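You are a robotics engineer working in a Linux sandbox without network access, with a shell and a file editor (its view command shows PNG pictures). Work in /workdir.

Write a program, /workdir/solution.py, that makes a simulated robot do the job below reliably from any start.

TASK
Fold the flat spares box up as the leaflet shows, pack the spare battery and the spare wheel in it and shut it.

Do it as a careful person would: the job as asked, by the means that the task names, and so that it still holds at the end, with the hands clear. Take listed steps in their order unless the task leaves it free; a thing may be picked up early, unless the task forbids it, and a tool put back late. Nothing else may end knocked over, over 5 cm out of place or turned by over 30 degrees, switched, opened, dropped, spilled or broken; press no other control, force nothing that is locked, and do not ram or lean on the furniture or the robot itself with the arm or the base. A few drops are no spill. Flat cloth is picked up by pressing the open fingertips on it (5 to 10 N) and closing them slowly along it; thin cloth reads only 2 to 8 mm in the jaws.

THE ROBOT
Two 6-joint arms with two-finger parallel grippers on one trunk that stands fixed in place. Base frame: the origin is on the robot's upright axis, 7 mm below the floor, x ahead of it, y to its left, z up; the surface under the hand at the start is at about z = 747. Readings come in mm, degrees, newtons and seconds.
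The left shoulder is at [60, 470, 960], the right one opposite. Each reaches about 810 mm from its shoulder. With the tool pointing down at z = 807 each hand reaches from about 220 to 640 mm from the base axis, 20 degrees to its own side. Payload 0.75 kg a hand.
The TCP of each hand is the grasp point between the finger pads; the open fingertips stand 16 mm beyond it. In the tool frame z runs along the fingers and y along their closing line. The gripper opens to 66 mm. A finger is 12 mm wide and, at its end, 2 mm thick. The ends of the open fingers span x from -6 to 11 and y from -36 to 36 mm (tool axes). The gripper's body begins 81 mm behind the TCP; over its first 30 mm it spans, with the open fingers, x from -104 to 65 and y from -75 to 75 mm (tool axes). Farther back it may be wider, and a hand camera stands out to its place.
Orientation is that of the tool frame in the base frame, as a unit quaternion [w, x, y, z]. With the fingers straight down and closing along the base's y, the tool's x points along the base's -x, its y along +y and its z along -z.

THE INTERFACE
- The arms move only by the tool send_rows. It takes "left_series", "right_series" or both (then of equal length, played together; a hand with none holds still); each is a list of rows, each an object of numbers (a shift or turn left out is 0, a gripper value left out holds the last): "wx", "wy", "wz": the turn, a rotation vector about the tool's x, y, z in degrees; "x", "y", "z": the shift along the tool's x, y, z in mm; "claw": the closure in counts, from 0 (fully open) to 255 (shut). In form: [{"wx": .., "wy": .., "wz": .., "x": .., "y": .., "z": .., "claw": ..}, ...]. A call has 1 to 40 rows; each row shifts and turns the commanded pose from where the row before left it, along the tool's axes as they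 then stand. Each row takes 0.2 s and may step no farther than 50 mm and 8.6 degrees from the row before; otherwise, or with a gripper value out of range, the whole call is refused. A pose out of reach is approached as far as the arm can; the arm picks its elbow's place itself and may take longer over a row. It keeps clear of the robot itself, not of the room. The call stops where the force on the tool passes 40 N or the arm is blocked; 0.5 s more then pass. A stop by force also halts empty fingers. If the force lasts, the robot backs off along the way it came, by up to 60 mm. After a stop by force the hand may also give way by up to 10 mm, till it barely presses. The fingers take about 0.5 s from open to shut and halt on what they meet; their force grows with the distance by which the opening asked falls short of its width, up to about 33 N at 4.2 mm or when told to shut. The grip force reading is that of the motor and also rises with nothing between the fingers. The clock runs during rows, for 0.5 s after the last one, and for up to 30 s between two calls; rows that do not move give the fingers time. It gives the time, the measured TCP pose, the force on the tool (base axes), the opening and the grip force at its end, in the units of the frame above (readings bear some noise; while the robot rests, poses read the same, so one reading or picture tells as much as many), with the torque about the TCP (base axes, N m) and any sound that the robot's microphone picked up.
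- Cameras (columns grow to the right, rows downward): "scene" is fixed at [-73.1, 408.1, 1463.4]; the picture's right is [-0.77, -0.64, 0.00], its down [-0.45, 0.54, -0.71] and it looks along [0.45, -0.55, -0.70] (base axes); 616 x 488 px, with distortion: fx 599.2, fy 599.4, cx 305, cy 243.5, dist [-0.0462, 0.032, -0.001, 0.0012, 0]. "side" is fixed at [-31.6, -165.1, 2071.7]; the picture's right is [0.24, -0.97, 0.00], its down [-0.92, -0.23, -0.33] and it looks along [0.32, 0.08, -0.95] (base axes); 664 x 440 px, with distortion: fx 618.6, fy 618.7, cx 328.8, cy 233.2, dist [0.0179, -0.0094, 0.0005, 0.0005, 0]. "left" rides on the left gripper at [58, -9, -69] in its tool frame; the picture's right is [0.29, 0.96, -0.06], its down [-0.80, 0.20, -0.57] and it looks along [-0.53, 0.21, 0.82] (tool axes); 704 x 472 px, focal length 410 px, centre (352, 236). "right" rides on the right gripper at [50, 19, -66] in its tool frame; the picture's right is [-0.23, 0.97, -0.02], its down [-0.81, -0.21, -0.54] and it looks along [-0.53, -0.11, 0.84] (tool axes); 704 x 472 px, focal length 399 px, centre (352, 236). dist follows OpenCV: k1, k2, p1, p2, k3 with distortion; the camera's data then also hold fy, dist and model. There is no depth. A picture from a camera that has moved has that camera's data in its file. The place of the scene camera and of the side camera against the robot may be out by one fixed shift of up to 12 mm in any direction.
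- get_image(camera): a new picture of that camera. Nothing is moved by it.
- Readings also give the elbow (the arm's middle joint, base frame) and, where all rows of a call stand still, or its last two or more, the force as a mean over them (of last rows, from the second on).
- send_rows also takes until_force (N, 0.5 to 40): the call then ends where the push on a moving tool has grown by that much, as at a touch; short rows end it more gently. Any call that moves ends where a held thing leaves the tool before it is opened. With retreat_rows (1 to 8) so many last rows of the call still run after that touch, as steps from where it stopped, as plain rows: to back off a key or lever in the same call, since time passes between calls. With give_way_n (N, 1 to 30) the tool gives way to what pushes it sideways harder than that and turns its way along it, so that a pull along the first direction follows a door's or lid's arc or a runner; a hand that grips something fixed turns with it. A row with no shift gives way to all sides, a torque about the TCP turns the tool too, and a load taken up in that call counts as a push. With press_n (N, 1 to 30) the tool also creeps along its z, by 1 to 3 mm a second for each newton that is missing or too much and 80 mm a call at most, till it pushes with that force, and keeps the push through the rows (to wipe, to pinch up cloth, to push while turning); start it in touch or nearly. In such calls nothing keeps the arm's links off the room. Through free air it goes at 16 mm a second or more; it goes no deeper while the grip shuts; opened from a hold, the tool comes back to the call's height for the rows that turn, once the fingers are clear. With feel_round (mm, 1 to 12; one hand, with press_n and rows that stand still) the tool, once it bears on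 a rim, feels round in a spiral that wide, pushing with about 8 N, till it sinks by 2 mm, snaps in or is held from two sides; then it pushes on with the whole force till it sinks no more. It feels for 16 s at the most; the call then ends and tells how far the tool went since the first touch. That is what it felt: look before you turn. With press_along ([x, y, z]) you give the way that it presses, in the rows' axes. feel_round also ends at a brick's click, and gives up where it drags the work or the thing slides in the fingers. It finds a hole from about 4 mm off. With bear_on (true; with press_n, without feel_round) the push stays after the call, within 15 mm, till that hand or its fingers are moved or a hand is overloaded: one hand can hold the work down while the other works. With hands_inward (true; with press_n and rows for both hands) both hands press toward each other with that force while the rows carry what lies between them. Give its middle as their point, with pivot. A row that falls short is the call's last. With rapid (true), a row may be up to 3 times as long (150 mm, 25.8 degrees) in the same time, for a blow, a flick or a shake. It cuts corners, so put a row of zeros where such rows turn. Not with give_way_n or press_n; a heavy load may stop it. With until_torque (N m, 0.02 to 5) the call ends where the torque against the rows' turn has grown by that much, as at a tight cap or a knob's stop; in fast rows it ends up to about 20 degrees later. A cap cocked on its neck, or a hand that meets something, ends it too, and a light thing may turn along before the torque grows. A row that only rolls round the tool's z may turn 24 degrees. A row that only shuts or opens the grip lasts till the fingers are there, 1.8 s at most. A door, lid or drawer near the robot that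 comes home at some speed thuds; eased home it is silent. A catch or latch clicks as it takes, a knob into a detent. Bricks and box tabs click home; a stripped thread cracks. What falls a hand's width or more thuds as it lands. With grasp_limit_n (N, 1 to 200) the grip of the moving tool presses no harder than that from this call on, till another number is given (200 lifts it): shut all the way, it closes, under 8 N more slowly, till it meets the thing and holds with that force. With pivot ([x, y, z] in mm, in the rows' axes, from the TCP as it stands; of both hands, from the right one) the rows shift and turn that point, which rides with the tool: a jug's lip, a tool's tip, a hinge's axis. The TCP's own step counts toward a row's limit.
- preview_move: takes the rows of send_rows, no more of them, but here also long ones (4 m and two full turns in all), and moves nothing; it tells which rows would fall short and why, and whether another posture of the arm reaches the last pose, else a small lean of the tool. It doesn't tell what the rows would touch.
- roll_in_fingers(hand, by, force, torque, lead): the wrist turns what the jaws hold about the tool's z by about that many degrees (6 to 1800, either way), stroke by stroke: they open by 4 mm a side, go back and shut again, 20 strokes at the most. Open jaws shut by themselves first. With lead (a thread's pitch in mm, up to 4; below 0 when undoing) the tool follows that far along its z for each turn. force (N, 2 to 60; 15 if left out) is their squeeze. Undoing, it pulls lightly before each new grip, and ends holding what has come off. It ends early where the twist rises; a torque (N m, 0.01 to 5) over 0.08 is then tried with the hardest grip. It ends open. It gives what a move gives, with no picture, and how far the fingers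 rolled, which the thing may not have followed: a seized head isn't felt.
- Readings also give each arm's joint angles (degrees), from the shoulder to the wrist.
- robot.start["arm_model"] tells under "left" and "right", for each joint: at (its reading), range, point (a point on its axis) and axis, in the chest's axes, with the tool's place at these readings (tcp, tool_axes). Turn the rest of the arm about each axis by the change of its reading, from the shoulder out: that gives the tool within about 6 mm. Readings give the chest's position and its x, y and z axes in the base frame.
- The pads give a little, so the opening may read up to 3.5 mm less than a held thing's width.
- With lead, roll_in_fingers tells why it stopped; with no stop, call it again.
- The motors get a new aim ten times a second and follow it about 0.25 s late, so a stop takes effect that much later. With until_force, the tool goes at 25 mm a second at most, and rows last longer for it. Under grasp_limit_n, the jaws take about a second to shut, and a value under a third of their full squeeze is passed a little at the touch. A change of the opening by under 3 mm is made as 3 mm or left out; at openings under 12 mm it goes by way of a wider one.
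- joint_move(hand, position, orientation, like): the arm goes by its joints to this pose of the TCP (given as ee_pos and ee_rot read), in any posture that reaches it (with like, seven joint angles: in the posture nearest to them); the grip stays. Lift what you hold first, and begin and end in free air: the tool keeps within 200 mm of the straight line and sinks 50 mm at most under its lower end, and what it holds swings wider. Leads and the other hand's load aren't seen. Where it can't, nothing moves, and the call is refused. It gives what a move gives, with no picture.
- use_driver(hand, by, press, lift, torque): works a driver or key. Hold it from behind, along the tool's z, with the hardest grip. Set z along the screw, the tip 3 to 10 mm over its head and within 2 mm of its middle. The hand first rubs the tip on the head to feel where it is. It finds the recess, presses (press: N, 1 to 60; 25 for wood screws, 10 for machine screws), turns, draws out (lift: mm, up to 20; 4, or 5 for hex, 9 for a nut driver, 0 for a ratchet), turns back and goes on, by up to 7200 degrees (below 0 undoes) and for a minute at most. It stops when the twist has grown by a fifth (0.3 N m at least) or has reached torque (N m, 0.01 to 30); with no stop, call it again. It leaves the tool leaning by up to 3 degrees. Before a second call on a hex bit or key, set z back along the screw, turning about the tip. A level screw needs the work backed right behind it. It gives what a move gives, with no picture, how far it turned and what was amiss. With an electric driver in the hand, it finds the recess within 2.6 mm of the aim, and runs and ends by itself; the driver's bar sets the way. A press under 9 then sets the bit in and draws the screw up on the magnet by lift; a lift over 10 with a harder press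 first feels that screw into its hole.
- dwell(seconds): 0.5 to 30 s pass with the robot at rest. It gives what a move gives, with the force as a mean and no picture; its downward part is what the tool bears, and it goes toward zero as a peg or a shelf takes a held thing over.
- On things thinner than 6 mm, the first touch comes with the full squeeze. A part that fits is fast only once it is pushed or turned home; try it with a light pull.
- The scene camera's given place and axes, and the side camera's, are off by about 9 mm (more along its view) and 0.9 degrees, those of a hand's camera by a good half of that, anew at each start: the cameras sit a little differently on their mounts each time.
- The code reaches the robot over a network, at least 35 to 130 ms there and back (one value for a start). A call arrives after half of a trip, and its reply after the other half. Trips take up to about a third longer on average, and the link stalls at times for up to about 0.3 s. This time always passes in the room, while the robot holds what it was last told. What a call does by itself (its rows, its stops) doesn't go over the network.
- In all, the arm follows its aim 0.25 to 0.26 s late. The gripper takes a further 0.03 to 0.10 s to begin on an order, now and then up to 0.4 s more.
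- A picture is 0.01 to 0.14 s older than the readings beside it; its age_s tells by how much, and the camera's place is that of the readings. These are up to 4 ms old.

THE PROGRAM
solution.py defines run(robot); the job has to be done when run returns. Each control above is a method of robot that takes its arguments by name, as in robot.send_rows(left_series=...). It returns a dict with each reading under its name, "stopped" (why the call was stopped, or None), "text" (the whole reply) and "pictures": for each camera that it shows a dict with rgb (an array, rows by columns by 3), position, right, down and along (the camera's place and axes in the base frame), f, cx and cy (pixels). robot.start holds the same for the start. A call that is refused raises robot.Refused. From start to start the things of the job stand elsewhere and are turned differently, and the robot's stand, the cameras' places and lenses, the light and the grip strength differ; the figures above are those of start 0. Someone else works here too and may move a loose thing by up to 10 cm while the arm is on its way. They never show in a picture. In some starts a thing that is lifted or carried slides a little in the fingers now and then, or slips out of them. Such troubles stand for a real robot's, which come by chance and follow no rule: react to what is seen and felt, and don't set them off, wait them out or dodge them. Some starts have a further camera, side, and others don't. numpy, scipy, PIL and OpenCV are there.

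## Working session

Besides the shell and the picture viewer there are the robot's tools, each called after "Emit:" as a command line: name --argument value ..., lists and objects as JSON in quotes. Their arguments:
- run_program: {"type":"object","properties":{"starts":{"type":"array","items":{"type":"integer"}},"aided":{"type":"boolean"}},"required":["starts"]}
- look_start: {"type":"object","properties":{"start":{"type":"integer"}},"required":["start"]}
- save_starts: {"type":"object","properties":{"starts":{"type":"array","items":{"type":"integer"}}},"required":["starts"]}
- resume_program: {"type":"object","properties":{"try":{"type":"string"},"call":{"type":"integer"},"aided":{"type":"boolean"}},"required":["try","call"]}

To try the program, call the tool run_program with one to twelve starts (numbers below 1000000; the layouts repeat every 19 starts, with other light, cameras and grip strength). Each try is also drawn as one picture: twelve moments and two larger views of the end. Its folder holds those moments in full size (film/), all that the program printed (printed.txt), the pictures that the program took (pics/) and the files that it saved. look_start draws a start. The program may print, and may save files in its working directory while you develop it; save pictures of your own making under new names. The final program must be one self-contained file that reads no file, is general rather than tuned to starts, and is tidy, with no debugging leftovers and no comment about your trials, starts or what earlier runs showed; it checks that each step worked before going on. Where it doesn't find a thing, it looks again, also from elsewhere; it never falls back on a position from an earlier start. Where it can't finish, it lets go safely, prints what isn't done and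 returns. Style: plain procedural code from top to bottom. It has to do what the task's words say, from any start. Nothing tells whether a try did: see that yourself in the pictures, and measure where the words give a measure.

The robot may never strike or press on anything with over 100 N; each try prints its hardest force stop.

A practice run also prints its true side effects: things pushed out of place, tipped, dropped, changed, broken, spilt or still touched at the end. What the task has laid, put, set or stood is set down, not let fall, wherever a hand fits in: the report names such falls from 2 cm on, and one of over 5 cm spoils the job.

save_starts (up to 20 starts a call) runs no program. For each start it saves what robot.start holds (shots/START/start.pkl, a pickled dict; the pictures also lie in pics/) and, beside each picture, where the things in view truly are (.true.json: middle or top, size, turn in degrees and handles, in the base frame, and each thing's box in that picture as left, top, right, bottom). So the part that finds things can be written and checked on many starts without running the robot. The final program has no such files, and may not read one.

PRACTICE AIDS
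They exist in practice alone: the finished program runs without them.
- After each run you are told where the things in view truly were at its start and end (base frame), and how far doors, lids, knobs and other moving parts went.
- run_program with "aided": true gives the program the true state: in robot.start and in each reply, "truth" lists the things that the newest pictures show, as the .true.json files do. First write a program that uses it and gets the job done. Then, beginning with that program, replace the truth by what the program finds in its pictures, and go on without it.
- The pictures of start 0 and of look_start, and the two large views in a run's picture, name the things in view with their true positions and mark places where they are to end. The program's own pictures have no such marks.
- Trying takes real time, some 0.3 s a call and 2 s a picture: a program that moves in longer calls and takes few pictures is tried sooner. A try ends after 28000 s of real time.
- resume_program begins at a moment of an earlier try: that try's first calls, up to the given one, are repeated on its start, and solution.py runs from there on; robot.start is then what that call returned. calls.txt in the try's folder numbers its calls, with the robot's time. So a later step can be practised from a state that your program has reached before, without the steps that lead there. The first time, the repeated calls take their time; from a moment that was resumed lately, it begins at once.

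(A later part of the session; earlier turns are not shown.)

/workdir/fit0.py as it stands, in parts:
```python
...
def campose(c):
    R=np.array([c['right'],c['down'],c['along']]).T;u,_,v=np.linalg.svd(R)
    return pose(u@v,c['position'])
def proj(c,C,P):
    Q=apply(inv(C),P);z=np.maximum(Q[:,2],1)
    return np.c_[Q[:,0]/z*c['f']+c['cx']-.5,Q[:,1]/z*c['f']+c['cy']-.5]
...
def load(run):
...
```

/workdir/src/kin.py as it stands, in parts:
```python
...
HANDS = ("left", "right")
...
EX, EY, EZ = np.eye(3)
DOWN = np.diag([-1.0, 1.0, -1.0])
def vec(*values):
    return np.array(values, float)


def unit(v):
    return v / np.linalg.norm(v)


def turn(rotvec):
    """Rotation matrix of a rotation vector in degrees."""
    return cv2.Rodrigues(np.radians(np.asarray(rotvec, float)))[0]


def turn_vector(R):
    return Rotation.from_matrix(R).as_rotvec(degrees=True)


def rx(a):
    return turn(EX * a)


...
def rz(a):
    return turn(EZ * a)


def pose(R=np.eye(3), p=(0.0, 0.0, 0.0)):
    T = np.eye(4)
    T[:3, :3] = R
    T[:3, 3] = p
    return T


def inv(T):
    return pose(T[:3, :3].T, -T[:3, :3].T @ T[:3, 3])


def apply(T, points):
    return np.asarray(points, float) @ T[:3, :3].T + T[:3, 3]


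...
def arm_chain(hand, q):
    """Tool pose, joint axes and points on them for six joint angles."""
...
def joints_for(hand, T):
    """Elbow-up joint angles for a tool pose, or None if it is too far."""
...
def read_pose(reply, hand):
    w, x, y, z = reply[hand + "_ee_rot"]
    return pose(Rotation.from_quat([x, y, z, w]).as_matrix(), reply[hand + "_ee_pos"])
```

View /workdir/pics/a.png

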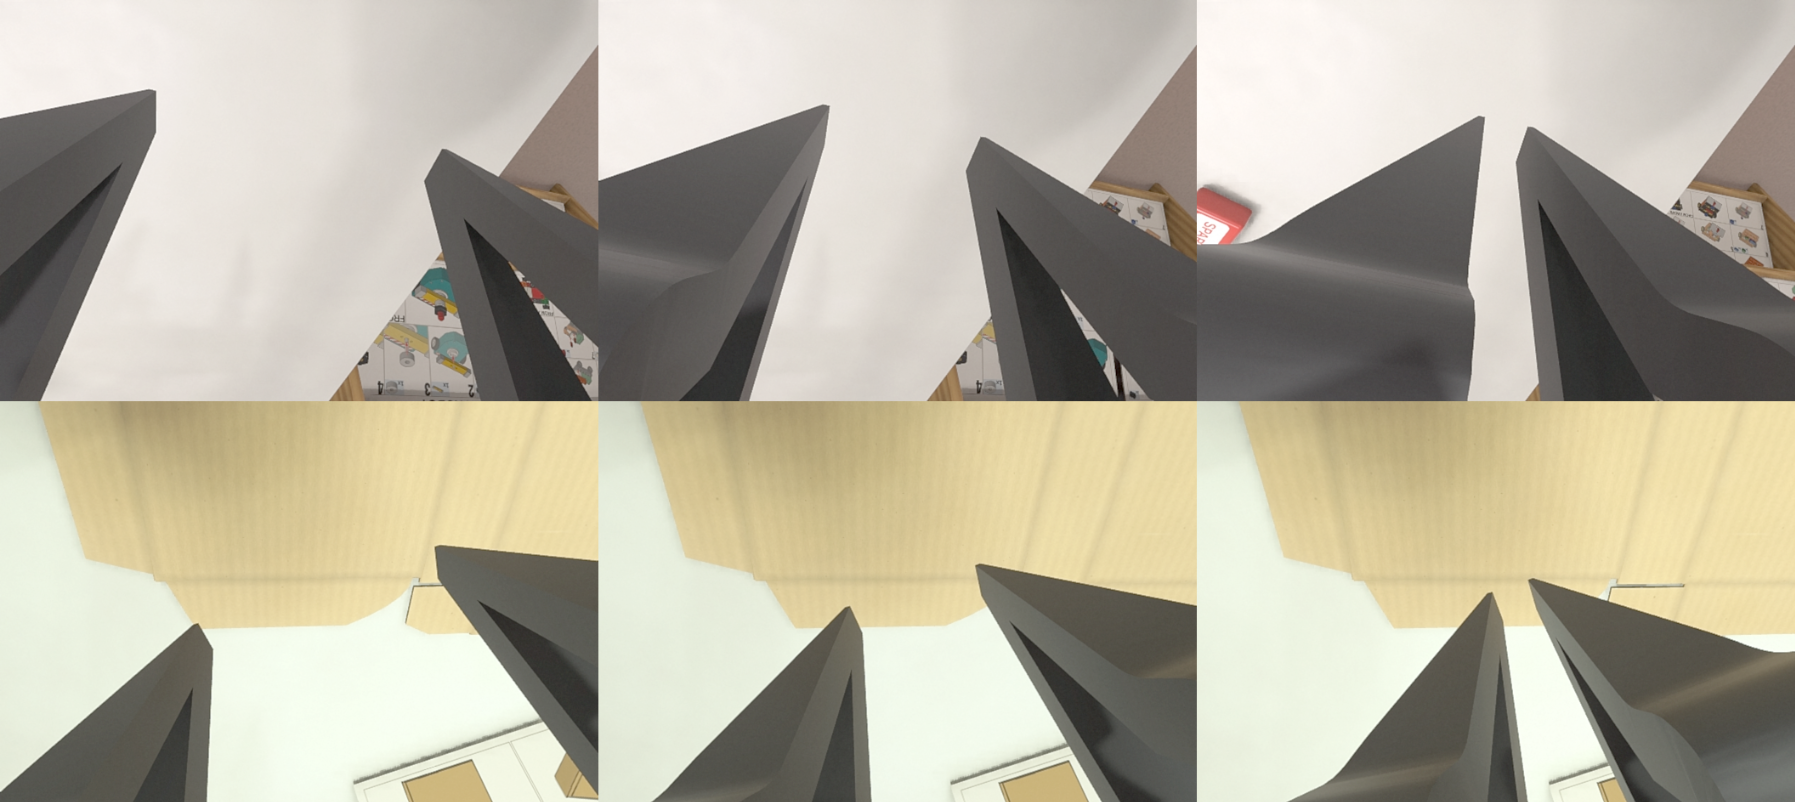

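```bash
cd /workdir; cat > fit4.py <<'E'
from fit0 import *
cams={('10','left'):[0.17,-0.64,0,-7.8,-5.3,3.3],('10','right'):[-0.09,-0.12,0,0.9,0.76,-2.6],('4','left'):[0.26,0.03,0,-3.7,-5.35,7.0],('4','right'):[-.3,-.43,0,7.0,-4.1,-2.4]}
ims=[];M0=[]
for ci,((s,h),x) in enumerate(cams.items()):
    log=pickle.load(open(f'runs/003_start{s}/log.pkl','rb'))
    L=[e for e in log if e[0]==h]
    M=inv(read_pose(L[24][1],h))@campose(L[24][2]['pictures'][h]);M0.append(pose(turn(x[:3]),x[3:])@M)
    for e in L[24:29]: ims.append((ci,e[2]['pictures'][h],e[1][h+'_finger_gap']))
def verts(v,gap,s):
    xa,xb,zt,t,xc,xd,xe,xf,t2,g0,g1=v
    P=np.array([(xa,g0,zt),(xb,g0,zt),(xa,t,zt),(xb,t,zt),(xc,g1,-25),(xd,g1,-25),(xe,t2,-25),(xf,t2,-25)])
    P[:,1]=s*(P[:,1]+gap/2);return P
x=np.r_[[-4,8,16,2,-15,17,-15,17,16,0,0],np.zeros(24)]
def cam(x,ci): d=x[11+6*ci:17+6*ci];return pose(turn(d[:3]),d[3:])@M0[ci]
for rad in(30,20,12,8,5,3,3):
    obs=[];dbg=[]
    for ci,c,gap in ims:
        g=np.log(cv2.GaussianBlur(c['rgb'].astype(np.float32).max(2),(0,0),.7)+60);im=c['rgb'].copy()
        for s in(-1,1):
            u=proj(c,cam(x,ci),verts(x[:11],gap,s));hull=cv2.convexHull(u.astype(np.float32),returnPoints=False).ravel()
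            for a,b in zip(hull,np.roll(hull,-1)):
                if a>3 and b>3: continue
                l=np.linalg.norm(u[b]-u[a]);n=np.array([(u[b]-u[a])[1],-(u[b]-u[a])[0]])/l
                if n@(u[a]-u.mean(0))<0:n=-n
                k=int(min(20,max(2,l/2)))
                for t in (np.arange(k)+.5)/k:
                    p=u[a]+(u[b]-u[a])*t
                    if not(5<p[0]<698 and 5<p[1]<466): continue
                    ss=np.arange(-rad,rad+.1,.25);q=p+ss[:,None]*n
                    pr=map_coordinates(g,[q[:,1],q[:,0]],order=1,mode='nearest');gr=pr[4:]-pr[:-4];k2=gr.argmax()
                    if gr[k2]>.08: obs.append((ci,c,gap,s,a,b,q[k2+2]));cv2.circle(im,tuple(p.round().astype(int)),1,(255,0,0),-1)
        dbg.append(im)
    G={}
    for o in obs: G.setdefault((o[0],id(o[1]),o[3],o[4],o[5]),[o,[]])[1].append(o[6])
    def f(x):
        r=[]
        for (ci,c,gap,s,a,b,_),q in G.values():
            u=proj(c,cam(x,ci),verts(x[:11],gap,s));d=unit(u[b]-u[a]);r+=list((np.array(q)-u[a])@[d[1],-d[0]])
        return np.r_[r,x[11:]*np.tile([10,10,.01,2,2,2],4),(x[6]-x[4])*.1]
    x=least_squares(f,x,loss='soft_l1',f_scale=rad/6).x
    print(np.median(abs(f(x))),x[:11])
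print(x[11:].reshape(4,6))
cv2.imwrite('pics/a.png',np.vstack([np.hstack([dbg[0],dbg[8]]),np.hstack([dbg[12],dbg[15]])])[...,::-1])
E
python3 fit4.py
```

```text
0.35600577580347115 [ -1.65   8.41  15.96   1.59 -16.35  14.37 -16.35  16.46  20.09   0.03   4.02]
0.26960566617878057 [ -1.7    8.32  16.28   1.53 -17.01  15.43 -17.01  16.42  20.11   0.04   4.33]
0.24975478920208916 [ -1.65   8.35  16.25   1.5  -16.84  15.37 -16.84  16.41  20.13   0.03   4.28]
0.24510160273534 [ -1.62   8.37  16.24   1.51 -16.74  15.41 -16.74  16.41  20.13   0.02   4.24]
0.24340263916252494 [ -1.62   8.38  16.24   1.51 -16.67  15.38 -16.67  16.39  20.16   0.02   4.21]
0.24413474942491703 [ -1.61   8.38  16.24   1.51 -16.59  15.32 -16.59  16.42  20.12   0.01   4.18]
0.24952927603335145 [ -1.61   8.38  16.24   1.51 -16.59  15.31 -16.59  16.41  20.14   0.01   4.18]
[[-0.29  0.06  0.04 -0.29 -0.33 -0.83]
 [ 0.03 -0.    0.21 -0.08  0.52  1.22]
 [ 0.04  0.04 -0.    0.09  0.64  0.2 ]
 [-0.09 -0.04  0.22  0.28 -0.11 -0.22]]
```

View /workdir/pics/a.png

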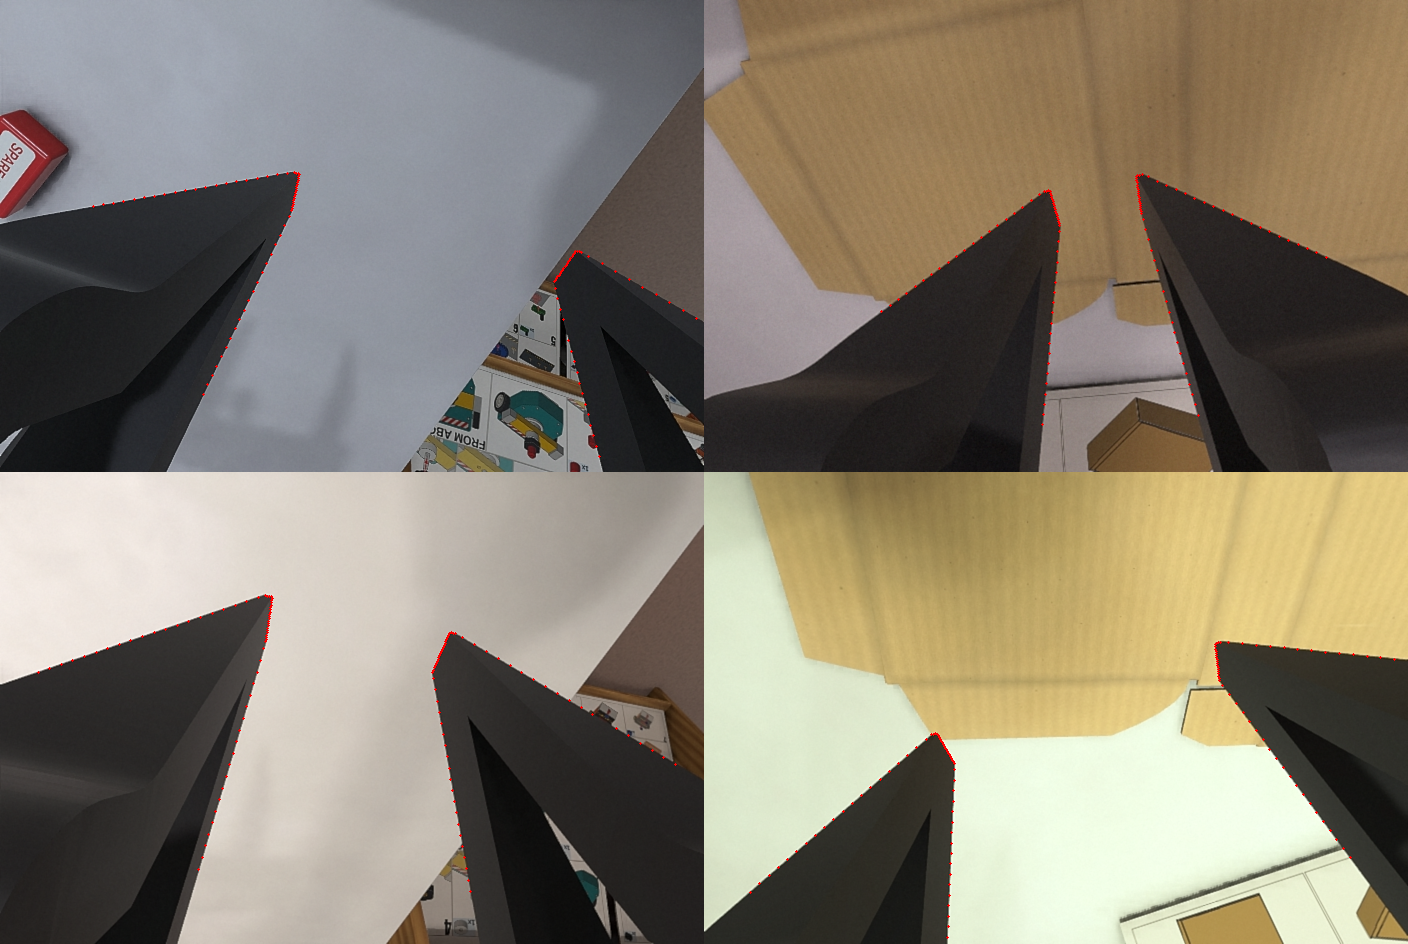

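```bash
cd /workdir; cat > src/exp2.py <<'E'

import pickle,time
def run(robot):
    S=robot.start
    cmd={h:read_pose(S,h) for h in HANDS}
    log=[]
    def go(Ts,step=40,tail=0):
        n=1
        for h,T in Ts.items():
            T0=cmd[h]; rv=turn_vector(T0[:3,:3].T@T[:3,:3]); d=T[:3,3]-T0[:3,3]
            n=int(max(n,np.ceil(np.linalg.norm(d)/step),np.ceil(np.linalg.norm(rv)/step*5)))
        a={}
        for h,T in Ts.items():
            T0=cmd[h]; rv=turn_vector(T0[:3,:3].T@T[:3,:3]); d=T[:3,3]-T0[:3,3]
            rows=[];Rc=T0[:3,:3]
            for i in range(n):
                rows.append(dict(zip(('x','y','z','wx','wy','wz'),map(float,[*(Rc.T@d/n),*(rv/n)])))); Rc=Rc@turn(rv/n)
            a[h+'_series']=rows+[{'x':0}]*tail; cmd[h]=T
        r=robot.send_rows(**a); log.append((dict(cmd),r))
    rng=np.random.default_rng(0)
    for p,R in(((380,150,850),np.eye(3)),((330,330,850),rx(-30)@rz(40))):
        q0={'left':joints_for('left',pose(R@DOWN,p))};q0['right']=q0['left'].copy()
        go({h:arm_chain(h,q0[h])[0] for h in HANDS})
        for k in [3,6]+list(np.arange(5.5,-1,-.5))+list(np.arange(0,6,.5))+[6,6,6]:
            go({h:arm_chain(h,q0[h]+k*vec(-.5,-1,1,.6,-.5,.6))[0] for h in HANDS},tail=2)
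        for i in range(16):
            d=rng.uniform(-1,1,6)*vec(3,4,4,8,8,8)-vec(3,3,0,0,0,0)
            go({h:arm_chain(h,q0[h]+d)[0] for h in HANDS},step=(5,30)[i%2],tail=2)
    pickle.dump(log,open('log.pkl','wb'))
E
cat src/kin.py src/exp2.py > solution.py
```

```text
(no output)
```

Emit:
run_program --starts '[10,4,21]'

```text
start 10: the program ran to its end; ended at 166 s after 94 calls; force stops 0; side effects: none; picture: runs/004_start10/film.png
truly, at the start (base frame, mm): flat spares box middle [390.0, -187.0, 735.0], turned 179.0 degrees; spare battery middle [449.0, 105.0, 743.0], turned -31.0 degrees; flat spares box inside top [390.0, -189.0, 737.0], turned 179.0 degrees; spare wheel middle [343.0, 54.0, 743.0], turned -85.0 degrees; flat spares box right side middle [274.0, -185.0, 735.0], turned to 0.0 degrees (shut 90.0, open 0.0); flat spares box right front ear middle [276.0, -63.0, 735.0], turned to -0.0 degrees (shut 90.0, open 0.0); flat spares box front wall middle [392.0, -66.0, 735.0], turned to -0.0 degrees (shut 90.0, open 0.0); flat spares box wall top middle [392.0, -39.0, 735.0], turned to -0.0 degrees (shut 90.0, open 0.0); flat spares box right back ear middle [272.0, -305.0, 735.0], turned to 0.0 degrees (shut 90.0, open 0.0); flat spares box back wall middle [388.0, -308.0, 735.0], turned to -0.0 degrees (shut 90.0, open 0.0); flat spares box inner wall middle [392.0, -12.0, 735.0], turned to 0.0 degrees (shut 90.0, open 0.0); flat spares box left side middle [505.0, -189.0, 735.0], turned to 0.0 degrees (shut 90.0, open 0.0); flat spares box left front ear middle [507.0, -66.0, 735.0], turned to -0.0 degrees (shut 90.0, open 0.0); flat spares box left back ear middle [503.0, -309.0, 735.0], turned to 0.0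 degrees (shut 90.0, open 0.0); flat spares box right lid wing middle [280.0, -425.0, 735.0], turned to 0.0 degrees (shut 90.0, open 0.0); flat spares box lid middle [386.0, -423.0, 735.0], turned to 0.0 degrees (shut 90.0, open 0.0)
truly, at the end (base frame, mm): flat spares box middle [390.0, -187.0, 735.0], turned 179.0 degrees; spare battery middle [449.0, 105.0, 743.0], turned -31.0 degrees; flat spares box inside top [390.0, -189.0, 737.0], turned 179.0 degrees; spare wheel middle [343.0, 54.0, 743.0], turned -85.0 degrees; flat spares box back wall middle [388.0, -308.0, 735.0], turned to -0.0 degrees (shut 90.0, open 0.0); flat spares box lid middle [386.0, -423.0, 735.0], turned to 0.0 degrees (shut 90.0, open 0.0); flat spares box right back ear middle [272.0, -305.0, 735.0], turned to 0.0 degrees (shut 90.0, open 0.0); flat spares box right lid wing middle [280.0, -425.0, 735.0], turned to 0.0 degrees (shut 90.0, open 0.0); flat spares box left back ear middle [503.0, -309.0, 735.0], turned to 0.0 degrees (shut 90.0, open 0.0); flat spares box left lid wing middle [492.0, -428.0, 735.0], turned to 0.0 degrees (shut 90.0, open 0.0); flat spares box right side middle [274.0, -185.0, 735.0], turned to 0.0 degrees (shut 90.0, open 0.0); flat spares box lid flap middle [384.0, -534.0, 735.0], turned to 0.0 degrees (shut 90.0, open 0.0); flat spares box left side middle [505.0, -189.0, 735.0], turned to 0.0 degrees (shut 90.0, open 0.0); flat spares box front wall middle [392.0, -66.0, 735.0], turned to -0.0 degrees (shut 90.0, open 0.0); flat spares box right front ear middle [276.0, -63.0, 735.0], turned to -0.0 degrees (shut 90.0, open 0.0); spares box leaflet middle [688.0, -343.0, 867.0], turned -88.0 degrees
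truly, parts that move: flat spares box right side turns from 90 (shut) to 0 (open) degrees: 0 at the start, 0 to 0 on the way, 0 at the end; flat spares box right front ear turns from 90 (shut) to 0 (open) degrees: -0 at the start, -0 to -0 on the way, -0 at the end; flat spares box front wall turns from 90 (shut) to 0 (open) degrees: -0 at the start, -0 to -0 on the way, -0 at the end; flat spares box wall top turns from 90 (shut) to 0 (open) degrees: -0 at the start, -0 to -0 on the way, -0 at the end; flat spares box right back ear turns from 90 (shut) to 0 (open) degrees: 0 at the start, 0 to 0 on the way, 0 at the end; flat spares box back wall turns from 90 (shut) to 0 (open) degrees: -0 at the start, -0 to -0 on the way, -0 at the end; flat spares box inner wall turns from 90 (shut) to 0 (open) degrees: 0 at the start, 0 to 0 on the way, 0 at the end; flat spares box left side turns from 90 (shut) to 0 (open) degrees: 0 at the start, 0 to 0 on the way, 0 at the end

start 4: the program ran to its end; ended at 164 s after 94 calls; force stops 0; side effects: none; picture: runs/004_start4/film.png
truly, at the start (base frame, mm): flat spares box middle [385.0, -94.0, 744.0], turned 161.0 degrees; spare battery middle [505.0, 164.0, 752.0], turned -36.0 degrees; flat spares box inside top [384.0, -96.0, 745.0], turned 161.0 degrees; spare wheel middle [340.0, 167.0, 751.0], turned -67.0 degrees; flat spares box inner wall middle [441.0, 72.0, 744.0], turned to 0.0 degrees (shut 90.0, open 0.0); flat spares box right front ear middle [314.0, 59.0, 744.0], turned to -0.0 degrees (shut 90.0, open 0.0); flat spares box wall top middle [432.0, 46.0, 744.0], turned to -0.0 degrees (shut 90.0, open 0.0); flat spares box back wall middle [346.0, -209.0, 744.0], turned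 to -0.0 degrees (shut 90.0, open 0.0); flat spares box front wall middle [423.0, 20.0, 744.0], turned to -0.0 degrees (shut 90.0, open 0.0); flat spares box right back ear middle [237.0, -171.0, 744.0], turned to 0.0 degrees (shut 90.0, open 0.0); flat spares box right side middle [275.0, -57.0, 744.0], turned to 0.0 degrees (shut 90.0, open 0.0); flat spares box left back ear middle [456.0, -245.0, 744.0], turned to 0.0 degrees (shut 90.0, open 0.0); flat spares box lid middle [309.0, -318.0, 744.0], turned to 0.0 degrees (shut 90.0, open 0.0); flat spares box left side middle [494.0, -131.0, 744.0], turned to 0.0 degrees (shut 90.0, open 0.0); flat spares box right lid wing middle [208.0, -288.0, 744.0], turned to 0.0 degrees (shut 90.0, open 0.0); flat spares box left front ear middle [533.0, -15.0, 744.0], turned to -0.0 degrees (shut 90.0, open 0.0)
truly, at the end (base frame, mm): flat spares box middle [385.0, -94.0, 744.0], turned 161.0 degrees; spare battery middle [505.0, 164.0, 752.0], turned -36.0 degrees; flat spares box inside top [384.0, -96.0, 745.0], turned 161.0 degrees; spare wheel middle [340.0, 167.0, 751.0], turned -67.0 degrees; flat spares box lid middle [309.0, -318.0, 744.0], turned to 0.0 degrees (shut 90.0, open 0.0); flat spares box left lid wing middle [409.0, -355.0, 744.0], turned to 0.0 degrees (shut 90.0, open 0.0); flat spares box lid flap middle [274.0, -423.0, 744.0], turned to 0.0 degrees (shut 90.0, open 0.0); flat spares box back wall middle [346.0, -209.0, 744.0], turned to -0.0 degrees (shut 90.0, open 0.0); flat spares box left back ear middle [456.0, -245.0, 744.0], turned to 0.0 degrees (shut 90.0, open 0.0); flat spares box right lid wing middle [208.0, -288.0, 744.0], turned to 0.0 degrees (shut 90.0, open 0.0); flat spares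 box right back ear middle [237.0, -171.0, 744.0], turned to 0.0 degrees (shut 90.0, open 0.0); flat spares box left side middle [494.0, -131.0, 744.0], turned to 0.0 degrees (shut 90.0, open 0.0); flat spares box right front ear middle [314.0, 59.0, 744.0], turned to -0.0 degrees (shut 90.0, open 0.0); flat spares box inner wall middle [441.0, 72.0, 744.0], turned to 0.0 degrees (shut 90.0, open 0.0); flat spares box right side middle [275.0, -57.0, 744.0], turned to 0.0 degrees (shut 90.0, open 0.0); flat spares box wall top middle [432.0, 46.0, 744.0], turned to -0.0 degrees (shut 90.0, open 0.0)
truly, parts that move: flat spares box inner wall turns from 90 (shut) to 0 (open) degrees: 0 at the start, 0 to 0 on the way, 0 at the end; flat spares box right front ear turns from 90 (shut) to 0 (open) degrees: -0 at the start, -0 to -0 on the way, -0 at the end; flat spares box wall top turns from 90 (shut) to 0 (open) degrees: -0 at the start, -0 to -0 on the way, -0 at the end; flat spares box back wall turns from 90 (shut) to 0 (open) degrees: -0 at the start, -0 to -0 on the way, -0 at the end; flat spares box front wall turns from 90 (shut) to 0 (open) degrees: -0 at the start, -0 to -0 on the way, -0 at the end; flat spares box right back ear turns from 90 (shut) to 0 (open) degrees: 0 at the start, 0 to 0 on the way, 0 at the end; flat spares box right side turns from 90 (shut) to 0 (open) degrees: 0 at the start, 0 to 0 on the way, 0 at the end; flat spares box left back ear turns from 90 (shut) to 0 (open) degrees: 0 at the start, 0 to 0 on the way, 0 at the end

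start 21: the program ran to its end; ended at 157 s after 94 calls; force stops 0; side effects: none; picture: runs/004_start21/film.png
truly, at the start (base frame, mm): flat spares box middle [464.0, -113.0, 743.0], turned -167.0 degrees; spare battery middle [395.0, 226.0, 751.0], turned -21.0 degrees; flat spares box inside top [465.0, -115.0, 744.0], turned -167.0 degrees; spare wheel middle [477.0, 269.0, 751.0], turned -88.0 degrees; flat spares box right side middle [352.0, -138.0, 743.0], turned to 0.0 degrees (shut 90.0, open 0.0); flat spares box right front ear middle [325.0, -19.0, 743.0], turned to -0.0 degrees (shut 90.0, open 0.0); flat spares box right back ear middle [378.0, -256.0, 743.0], turned to 0.0 degrees (shut 90.0, open 0.0); flat spares box inner wall middle [426.0, 58.0, 743.0], turned to 0.0 degrees (shut 90.0, open 0.0); flat spares box wall top middle [432.0, 32.0, 743.0], turned to -0.0 degrees (shut 90.0, open 0.0); flat spares box front wall middle [438.0, 5.0, 743.0], turned to -0.0 degrees (shut 90.0, open 0.0); flat spares box back wall middle [491.0, -231.0, 743.0], turned to -0.0 degrees (shut 90.0, open 0.0); flat spares box right lid wing middle [414.0, -370.0, 743.0], turned to 0.0 degrees (shut 90.0, open 0.0); flat spares box left side middle [577.0, -88.0, 743.0], turned to 0.0 degrees (shut 90.0, open 0.0); flat spares box left front ear middle [550.0, 32.0, 743.0], turned to -0.0 degrees (shut 90.0, open 0.0); flat spares box lid middle [516.0, -343.0, 743.0], turned to 0.0 degrees (shut 90.0, open 0.0); flat spares box left back ear middle [603.0, -205.0, 743.0], turned to 0.0 degrees (shut 90.0, open 0.0)
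truly, at the end (base frame, mm): flat spares box middle [464.0, -113.0, 743.0], turned -167.0 degrees; spare battery middle [395.0, 226.0, 751.0], turned -21.0 degrees; flat spares box inside top [465.0, -115.0, 744.0], turned -167.0 degrees; spare wheel middle [477.0, 269.0, 751.0], turned -88.0 degrees; flat spares box right lid wing middle [414.0, -370.0, 743.0], turned to 0.0 degrees (shut 90.0, open 0.0); flat spares box right back ear middle [378.0, -256.0, 743.0], turned to 0.0 degrees (shut 90.0, open 0.0); flat spares box lid middle [516.0, -343.0, 743.0], turned to 0.0 degrees (shut 90.0, open 0.0); flat spares box back wall middle [491.0, -231.0, 743.0], turned to -0.0 degrees (shut 90.0, open 0.0); flat spares box right side middle [352.0, -138.0, 743.0], turned to 0.0 degrees (shut 90.0, open 0.0); flat spares box lid flap middle [541.0, -452.0, 743.0], turned to 0.0 degrees (shut 90.0, open 0.0); flat spares box left lid wing middle [620.0, -323.0, 743.0], turned to 0.0 degrees (shut 90.0, open 0.0); flat spares box left back ear middle [603.0, -205.0, 743.0], turned to 0.0 degrees (shut 90.0, open 0.0); flat spares box inner wall middle [426.0, 58.0, 743.0], turned to 0.0 degrees (shut 90.0, open 0.0); flat spares box wall top middle [432.0, 32.0, 743.0], turned to -0.0 degrees (shut 90.0, open 0.0); flat spares box right front ear middle [325.0, -19.0, 743.0], turned to -0.0 degrees (shut 90.0, open 0.0); flat spares box left side middle [577.0, -88.0, 743.0], turned to 0.0 degrees (shut 90.0, open 0.0)
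truly, parts that move: flat spares box right side turns from 90 (shut) to 0 (open) degrees: 0 at the start, 0 to 0 on the way, 0 at the end; flat spares box right front ear turns from 90 (shut) to 0 (open) degrees: -0 at the start, -0 to -0 on the way, -0 at the end; flat spares box right back ear turns from 90 (shut) to 0 (open) degrees: 0 at the start, 0 to 0 on the way, 0 at the end; flat spares box inner wall turns from 90 (shut) to 0 (open) degrees: 0 at the start, 0 to 0 on the way, 0 at the end; flat spares box wall top turns from 90 (shut) to 0 (open) degrees: -0 at the start, -0 to -0 on the way, -0 at the end; flat spares box front wall turns from 90 (shut) to 0 (open) degrees: -0 at the start, -0 to -0 on the way, -0 at the end; flat spares box back wall turns from 90 (shut) to 0 (open) degrees: -0 at the start, -0 to -0 on the way, -0 at the end; flat spares box right lid wing turns from 90 (shut) to 0 (open) degrees: 0 at the start, 0 to 0 on the way, 0 at the end
```

```bash
cd /workdir; cat > fit5.py <<'E'
import sys,pickle,glob; sys.path.insert(0,'src')
from kin import *
np.set_printoptions(suppress=True,linewidth=200,precision=2)
def grav(h,q):
    T,ax,pt=arm_chain(h,q)
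    ms=[(0.8,pt[1]+.7*(pt[2]-pt[1]),1),(0.8,pt[2]+.55*(pt[3]-pt[2]),2),(0.8,apply(T,(-8,0,-110)),5)]
    return np.array([sum(m*9.81e-3*np.dot(np.cross(p-pt[j],-EZ),ax[j]) for m,p,l in ms if l>=j) for j in range(6)])
for run in sorted(glob.glob('runs/004*')):
  log=pickle.load(open(run+'/log.pkl','rb'))
  for h in HANDS:
    E=[];Tq=[];G=[];qp=None
    for i,(c,r) in enumerate(log):
        qc=joints_for(h,c[h]);q=np.delete(r[h+'_joint angles'],2);T,ax,pt=arm_chain(h,q)
        tau=np.cross(ax,T[:3,3]-pt)@np.array(r[h+'_force'])/1000+ax@np.array(r[h+'_torque'])
        E.append(q-qc);Tq.append(tau);G.append(grav(h,q))
        if run.endswith('10') and h=='left' and i<48: print(i,(qc-qp).round(1) if i else '',(q-qc).round(1),tau)
        qp=qc
    E,Tq,G=map(np.array,(E,Tq,G))
    print(run,h,G[0],G[-1])
    for j in range(6):
        A=np.c_[Tq[:,j],G[:,j],np.ones(len(E))];x=np.linalg.lstsq(A,E[:,j],rcond=1e-4)[0];print('  ',j,x,np.std(A@x-E[:,j]).round(2),np.percentile(Tq[:,j],[5,95]),end='')
    print()
E
python3 fit5.py
```

```text
0  [ 0.1 -0.3 -0.6  0.2  0.3 -0.1] [ 0.32 -1.69 -1.26  0.08 -0.04 -0.03]
1 [-1.5 -3.   3.   1.8 -1.5  1.8] [ 0.2  2.1 -0.8  0.2  0.5 -0.5] [ 0.04  0.06 -3.64 -0.04 -2.37 -0.07]
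2 [-1.5 -3.   3.   1.8 -1.5  1.8] [ 0.1  1.6 -0.2  0.3  0.2 -0.4] [ 0.46 -0.16 -3.76  0.19 -2.27 -0.04]
3 [ 0.2  0.5 -0.5 -0.3  0.2 -0.3] [-0.1  1.1  0.3  0.7 -0.2 -0.3] [-0.42  1.24  0.21 -0.04 -0.15  0.06]
4 [ 0.3  0.5 -0.5 -0.3  0.3 -0.3] [-0.2  0.6  0.1  0.5 -0.  -0.2] [-0.37  1.7   2.61 -0.15  0.9   0.05]
5 [ 0.2  0.5 -0.5 -0.3  0.2 -0.3] [-0.1  0.1  0.2  0.5 -0.1 -0.1] [0.06 1.21 3.08 0.05 1.42 0.07]
6 [ 0.3  0.5 -0.5 -0.3  0.2 -0.3] [-0.3 -0.4  0.3  0.6 -0.  -0.2] [0.17 0.9  3.16 0.08 1.7  0.05]
7 [ 0.2  0.5 -0.5 -0.3  0.3 -0.3] [-0.3 -0.7  0.6  0.8 -0.3 -0.3] [-0.01  0.22  2.93  0.03  1.96  0.06]
8 [ 0.3  0.5 -0.5 -0.3  0.2 -0.3] [-0.2 -0.5  0.2  0.5  0.1  0. ] [-0.48  0.93  3.8  -0.15  2.04  0.05]
9 [ 0.2  0.5 -0.5 -0.3  0.2 -0.3] [-0.1 -0.6  0.5  0.5 -0.2  0. ] [-0.25  0.55  3.55 -0.06  2.28  0.04]
10 [ 0.2  0.5 -0.5 -0.3  0.2 -0.3] [-0.2 -0.7  0.7  0.6 -0.4 -0.2] [-0.61  0.49  3.33 -0.15  2.21  0.07]
11 [ 0.2  0.5 -0.5 -0.3  0.3 -0.3] [-0.4 -0.5  0.3  0.9 -0.1 -0.3] [-0.43  0.84  3.61 -0.08  1.94  0.07]
12 [ 0.2  0.5 -0.5 -0.3  0.2 -0.3] [-0.2 -0.5  0.3  0.4 -0.   0. ] [-0.43  0.42  2.13 -0.11  1.39  0.06]
13 [ 0.3  0.5 -0.5 -0.3  0.3 -0.3] [-0.2 -0.6  0.2  0.5  0.  -0.1] [-0.27  0.43  3.53 -0.01  2.1   0.06]
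14 [ 0.2  0.5 -0.5 -0.3  0.2 -0.3] [-0.2 -0.6  0.4  0.5 -0.1 -0.2] [-0.65  0.24  2.02 -0.19  1.53  0.04]
15 [ 0.3  0.5 -0.5 -0.3  0.3 -0.3] [-0.4 -0.6  0.4  0.8 -0.2 -0.4] [-0.43  0.69  3.42 -0.1   1.96  0.02]
16 [-0.3 -0.5  0.5  0.3 -0.3  0.3] [-0.1 -0.1 -0.   0.5  0.1 -0.5] [-0.47 -0.69 -0.63 -0.28 -0.02 -0.04]
17 [-0.2 -0.5  0.5  0.3 -0.2  0.3] [ 0.1  0.4 -0.5  0.2  0.3 -0.2] [ 0.61 -1.34 -2.46  0.12 -1.16 -0.07]
18 [-0.3 -0.5  0.5  0.3 -0.3  0.3] [ 0.1  0.9 -0.4  0.4  0.1 -0.4] [ 0.36 -0.78 -3.09  0.05 -1.64 -0.07]
19 [-0.2 -0.5  0.5  0.3 -0.2  0.3] [ 0.1  1.4 -0.2  0.4 -0.1 -0.4] [ 0.25  0.01 -3.3   0.05 -2.12 -0.04]
20 [-0.2 -0.5  0.5  0.3 -0.3  0.3] [ 0.2  1.6 -0.1  0.2 -0.1 -0.4] [ 0.43 -0.07 -3.61  0.11 -2.27 -0.05]
21 [-0.2 -0.5  0.5  0.3 -0.2  0.3] [ 0.2  1.6 -0.3  0.2  0.1 -0.3] [ 0.13 -0.09 -3.42 -0.03 -2.16 -0.09]
22 [-0.2 -0.5  0.5  0.3 -0.2  0.3] [ 0.1  1.7 -0.4  0.1  0.3 -0.3] [ 0.18  0.85 -2.25 -0.   -1.86 -0.04]
23 [-0.3 -0.5  0.5  0.3 -0.2  0.3] [ 0.3  1.8 -0.4  0.1  0.4 -0.2] [ 0.39  0.09 -3.37  0.04 -2.15 -0.1 ]
24 [-0.2 -0.5  0.5  0.3 -0.3  0.3] [ 0.1  1.5 -0.1  0.4 -0.1 -0.5] [-0.28 -0.12 -3.73 -0.13 -2.33 -0.03]
25 [-0.3 -0.5  0.5  0.3 -0.2  0.3] [ 0.2  1.6 -0.2  0.2  0.  -0.4] [ 0.29  0.26 -3.37 -0.   -2.21 -0.09]
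26 [-0.2 -0.5  0.5  0.3 -0.2  0.3] [ 0.2  1.7 -0.4  0.3  0.2 -0.3] [ 0.25  0.59 -2.96  0.03 -2.09 -0.05]
27 [-0.3 -0.5  0.5  0.3 -0.3  0.3] [ 0.4  1.8 -0.5  0.2  0.4 -0.2] [ 0.15  0.42 -3.15  0.03 -2.12 -0.04]
28 [-0.2 -0.5  0.5  0.3 -0.2  0.3] [ 0.2  1.9 -0.8  0.4  0.6 -0.3] [ 0.04  0.24 -3.41  0.04 -2.21 -0.02]
29 [0. 0. 0. 0. 0. 0.] [ 0.2  1.9 -0.8  0.4  0.6 -0.3] [-0.11 -0.   -3.52 -0.04 -2.22 -0.04]
30 [0. 0. 0. 0. 0. 0.] [ 0.2  1.9 -0.8  0.4  0.6 -0.3] [ 0.42 -0.08 -3.6   0.17 -2.21 -0.04]
31 [  0.8   1.2  -9.7 -11.3   8.    3. ] [-0.1  0.7  0.4  0.5 -0.1 -0.1] [-0.4   1.73  2.27  0.08  0.71  0.01]
32 [ -0.2   3.7   4.   14.7   0.  -14.6] [ 0.1 -0.8 -0.4  0.2 -0.1 -0. ] [-0.28 -1.8  -1.45 -0.1  -0.13 -0.05]
33 [  1.5  -5.6   1.5 -12.2   0.8   8.6] [-0.2  1.6 -0.7  0.7  0.1 -0.5] [ 0.08  0.51 -3.31 -0.02 -2.65  0.03]
34 [-3.3  3.1 -5.6 -0.8 -3.1  1.7] [ 0.1 -0.3 -0.2  0.8  0.5 -0.4] [0.42 0.57 3.28 0.38 2.28 0.02]
35 [ 1.9 -0.3  7.8 13.7  0.2  0.1] [-0.1 -0.1 -0.1  0.4 -0.1 -0.3] [-0.01 -1.24 -2.31  0.06 -0.99 -0.04]
36 [ 0.4  0.  -6.9 -4.1 -2.6 -5.4] [-0.3 -0.   0.8  0.9  0.3 -0.2] [-0.06  1.55  2.97 -0.07  1.68  0.02]
37 [-1.2  4.   6.4 -5.8  0.7  0.2] [ 0.1 -0.6 -0.5  0.7 -0.1 -0.5] [ 0.26 -1.48 -1.28  0.14 -0.27  0.03]
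38 [ 0.7 -4.4 -4.3  8.5 -5.5  4.8] [-0.1  1.7  0.   0.6  0.2 -0.5] [-0.38  2.05  0.57 -0.27 -0.19 -0.04]
39 [ -3.1   4.    3.2 -10.4  10.4  -9. ] [-0.  -0.7 -0.4  0.8 -0.3 -0.2] [ 0.32 -1.32 -1.18  0.19 -0.45  0.01]
40 [  1.5  -5.5  -2.7   8.9 -10.3  -0.1] [-0.2  1.6  0.4  0.7  0.4 -0.3] [ 0.03  2.35  1.13 -0.08  0.06 -0.01]
41 [ 0.4  0.4 -2.9 -3.5  1.1  9.9] [-0.1  1.3  0.1  0.6 -0.  -0.6] [-0.32  2.22  1.8  -0.08  0.24  0.03]
42 [-1.2  5.9  2.2 -7.6  5.3  4.1] [ 0.2 -0.2 -0.6  0.8 -0.2 -0.3] [ 0.34 -0.77  0.63  0.21  0.58 -0.03]
43 [ 1.4  0.1  1.1  5.1 -0.1  1.1] [-0.1 -0.3 -0.5  0.4  0.  -0.6] [-0.39 -0.5   0.55 -0.31  0.39 -0.08]
44 [ 3.1 -4.   2.1  1.2 -1.5 -3.3] [-0.2  1.7 -0.4  0.6  0.3 -0.3] [-0.37  0.22 -3.26 -0.24 -2.19 -0.04]
45 [-3.2  2.2 -0.4  7.  -6.6 -0.9] [ 0.1 -0.5  0.1  0.6  0.2 -0.4] [ 0.29 -0.26  0.67 -0.04  0.75 -0.06]
46 [ 3.1  1.9 -5.6 -1.1 13.9  3.7] [-0.1 -0.6  0.   0.4  0.1 -0.2] [ 0.24  1.02  3.77 -0.06  2.07  0.02]
47 [-36.1 -24.   48.   39.2 -23.7 -38.2] [ 0.5  1.8 -0.5  1.2  0.1 -1.2] [-0.79  0.3  -2.77  0.34 -1.89 -0.08]
runs/004_start10 left [0.   7.29 3.25 0.04 0.05 0.  ] [ 0.    4.18  2.47 -0.19 -0.07  0.03]
   0 [0.04 0.   0.03] 0.2 [-0.76  0.6 ]   1 [ 0.32 -0.05  0.79] 0.87 [-1.34  1.89]   2 [ 0.13 -0.03  0.  ] 0.23 [-3.55  3.46]   3 [-0.06 -2.61  0.57] 0.27 [-0.51  0.42]   4 [-0.05 -2.06  0.23] 0.3 [-2.24  2.05]   5 [  1.72 -25.16  -0.26] 0.26 [-0.11  0.09]
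runs/004_start10 right [ 0.    7.26  3.24  0.04  0.04 -0.  ] [ 0.    4.22  2.47 -0.19 -0.07  0.03]
   0 [-0.07  0.    0.05] 0.21 [-0.81  0.72]   1 [0.08 0.   0.49] 0.84 [-1.43  1.97]   2 [ 0.15 -0.23  0.45] 0.2 [-3.61  3.83]   3 [-0.07 -3.06  0.26] 0.26 [-0.54  0.48]   4 [-0.1  -0.65  0.28] 0.29 [-2.24  2.11]   5 [  2.35 -25.62  -0.15] 0.3 [-0.09  0.07]
runs/004_start21 left [0.   7.27 3.26 0.04 0.05 0.  ] [ 0.    4.18  2.46 -0.18 -0.07  0.03]
   0 [0.04 0.   0.06] 0.19 [-0.77  0.81]   1 [0.16 0.04 0.25] 0.87 [-1.45  2.  ]   2 [ 0.13 -0.22  0.43] 0.23 [-3.85  3.65]   3 [-0.   -2.22  0.24] 0.29 [-0.62  0.51]   4 [-0.07 -0.98  0.35] 0.26 [-2.37  2.08]   5 [  2.43 -16.92  -0.11] 0.33 [-0.09  0.09]
runs/004_start21 right [0.   7.27 3.26 0.04 0.05 0.  ] [ 0.    4.2   2.47 -0.18 -0.06  0.03]
   0 [0.03 0.   0.05] 0.19 [-0.81  0.83]   1 [ 0.22 -0.02  0.54] 0.86 [-1.35  1.89]   2 [ 0.13 -0.04 -0.04] 0.21 [-3.68  3.71]   3 [-0.28 -2.04  0.32] 0.26 [-0.56  0.41]   4 [-0.11 -1.3   0.28] 0.29 [-2.29  2.09]   5 [  1.83 -15.39  -0.18] 0.28 [-0.11  0.09]
runs/004_start4 left [0.   7.26 3.26 0.04 0.05 0.  ] [ 0.    4.18  2.48 -0.18 -0.06  0.03]
   0 [-0.    0.    0.07] 0.22 [-0.88  0.72]   1 [ 0.21 -0.    0.49] 0.93 [-1.62  2.06]   2 [ 0.14  0.01 -0.33] 0.21 [-3.82  3.83]   3 [-0.06 -2.3   0.09] 0.28 [-0.57  0.45]   4 [-0.07 -0.45  0.28] 0.27 [-2.47  2.18]   5 [  2.62 -15.7   -0.05] 0.28 [-0.09  0.07]
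runs/004_start4 right [0.   7.29 3.26 0.04 0.05 0.  ] [ 0.    4.21  2.48 -0.18 -0.06  0.03]
   0 [-0.03  0.    0.1 ] 0.23 [-0.73  0.64]   1 [0.35 0.01 0.36] 0.84 [-1.42  1.57]   2 [ 0.14  0.04 -0.31] 0.2 [-3.32  3.19]   3 [-0.01 -2.53  0.23] 0.25 [-0.51  0.41]   4 [-0.07 -1.58  0.24] 0.27 [-2.15  1.76]   5 [  2.28 -18.72  -0.11] 0.29 [-0.09  0.08]
```

```bash
cd /workdir; cat > fit6.py <<'E'
import sys,pickle,glob; sys.path.insert(0,'src')
from kin import *
from scipy.optimize import least_squares
np.set_printoptions(suppress=True,linewidth=200,precision=2)
def grav(h,q):
    T,ax,pt=arm_chain(h,q)
    ms=[(0.8,pt[1]+.7*(pt[2]-pt[1]),1),(0.8,pt[2]+.55*(pt[3]-pt[2]),2),(0.8,apply(T,(-8,0,-110)),5)]
    return np.array([sum(m*9.81e-3*np.dot(np.cross(p-pt[j],-EZ),ax[j]) for m,p,l in ms if l>=j) for j in range(6)])
for run in ['runs/004_start10','runs/004_start4']:
  log=pickle.load(open(run+'/log.pkl','rb'));S=pickle.load(open('shots/'+run.split('start')[1]+'/start.pkl','rb'))
  for h in HANDS:
    T0=read_pose(S,h);prev=T0;paths=[];Js=[];Gs=[];Es=[];Ps=[]
    for c,r in log:
        T=c[h];rv=turn_vector(prev[:3,:3].T@T[:3,:3])
        paths.append([joints_for(h,pose(prev[:3,:3]@turn(rv*t),prev[:3,3]+(T[:3,3]-prev[:3,3])*t)) for t in np.linspace(0,1,6)[1:]]);prev=T
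        _,ax,pt=arm_chain(h,paths[-1][-1]);Js.append(np.vstack([np.cross(ax,T[:3,3]-pt).T*np.pi/180,ax.T]));Gs.append(grav(h,paths[-1][-1]))
        M=read_pose(r,h);Es.append(np.r_[M[:3,3]-T[:3,3],turn_vector(M[:3,:3]@T[:3,:3].T)]);Ps.append(T[:3,3]-T0[:3,3])
    def f(x,raw=False):
        q=joints_for(h,T0);o=[]
        for p,J,g,E,P in zip(paths,Js,Gs,Es,Ps):
            band=np.abs(x[:6]+np.r_[0,x[6:8],0,0,0]*np.abs(g));bias=np.r_[0,x[8:12],0]*g
            for qc in p: q=np.clip(q,qc+bias-band,qc+bias+band)
            o.append(E-J@(q-qc)-np.r_[x[12:15]+np.cross(np.radians(x[15:18]),P),x[15:18]])
        return np.array(o) if raw else np.r_[np.ravel(o),x[6:12]*3]
    x=least_squares(f,np.r_[.2,1.1,.4,.2,.2,.2,np.zeros(12)],loss='soft_l1',f_scale=.5).x
    o=f(x,True)
    print(h,'band',x[:6],x[6:8],'sag',x[8:12]*10,'init',x[12:],'toDOWN',turn_vector(DOWN@T0[:3,:3].T),'rms',o.std(0))
print(o[:47,:3].T.round(1))
E
python3 fit6.py
```

```text
left band [0.15 0.59 0.42 0.09 0.15 0.14] [ 0.07 -0.02] sag [1.54 1.53 1.27 0.53] init [-0.02  0.14  7.75 -0.98 -0.52 -0.08] toDOWN [-0.69 -0.34  0.  ] rms [0.73 0.7  0.92 0.14 0.15 0.18]
right band [0.12 0.35 0.22 0.07 0.21 0.18] [0.09 0.07] sag [ 1.41  1.46  1.59 -2.92] init [ 0.5   0.58  5.79  0.73 -0.67  0.02] toDOWN [ 0.46 -0.46  0.  ] rms [0.69 0.81 0.58 0.14 0.15 0.18]
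left band [0.14 0.48 0.38 0.05 0.18 0.18] [0.09 0.01] sag [1.34 1.79 0.72 0.3 ] init [ 1.97 -1.64  6.26 -0.61 -0.76 -0.12] toDOWN [-0.46 -0.46  0.11] rms [0.7  0.7  0.87 0.15 0.17 0.22]
right band [0.15 0.37 0.13 0.09 0.15 0.16] [0.1  0.08] sag [1.6  1.57 1.19 0.19] init [ 0.63  0.97  7.06  0.81 -0.76  0.12] toDOWN [ 0.57 -0.34  0.  ] rms [0.59 0.72 0.69 0.15 0.16 0.2 ]
[[-1.1  0.1 -0.4 -0.4  0.1 -0.1  0.4 -0.4 -0.1  0.1 -0.3 -0.2 -0.4 -0.2  0.3 -0.3 -0.1 -0.2 -0.1  0.7  0.2  0.3  0.   0.1 -0.1  0.2 -0.1  0.3  0.2  0.3  0.3  0.6 -0.4 -0.8  1.1  0.1  0.4 -1.2  1.1
  -0.2 -0.3 -0.5 -0.4 -0.8  0.4  1.1  0.7]
 [ 0.3  0.5 -0.4 -0.4 -1.3 -1.4  0.9  0.6  0.4 -0.1 -0.1  0.5 -0.1  1.1  0.2  0.  -0.2  1.   0.6  0.4  0.2 -0.7 -0.3 -0.1  0.3  0.5 -0.3 -0.  -0.5 -0.6 -0.6  0.1 -1.6 -0.8 -1.9 -0.3 -0.7 -0.2  1.2
   0.5 -0.1 -0.4 -0.2  0.5  1.2  1.1  0.3]
 [-0.4 -1.  -0.8 -0.8 -1.  -1.8  0.1 -0.4 -0.5  0.1  0.3  0.2  0.9 -0.1 -0.3  0.1  0.2  1.3  0.8  1.3  0.   0.3  0.   0.1 -0.1  0.4  0.5  0.5 -0.2 -0.2 -0.2  1.9 -0.2  0.7  0.  -0.8 -0.8  0.3  2.8
  -0.7 -0.1 -1.2  0.5 -0.2  0.2 -0.2 -1. ]]
```

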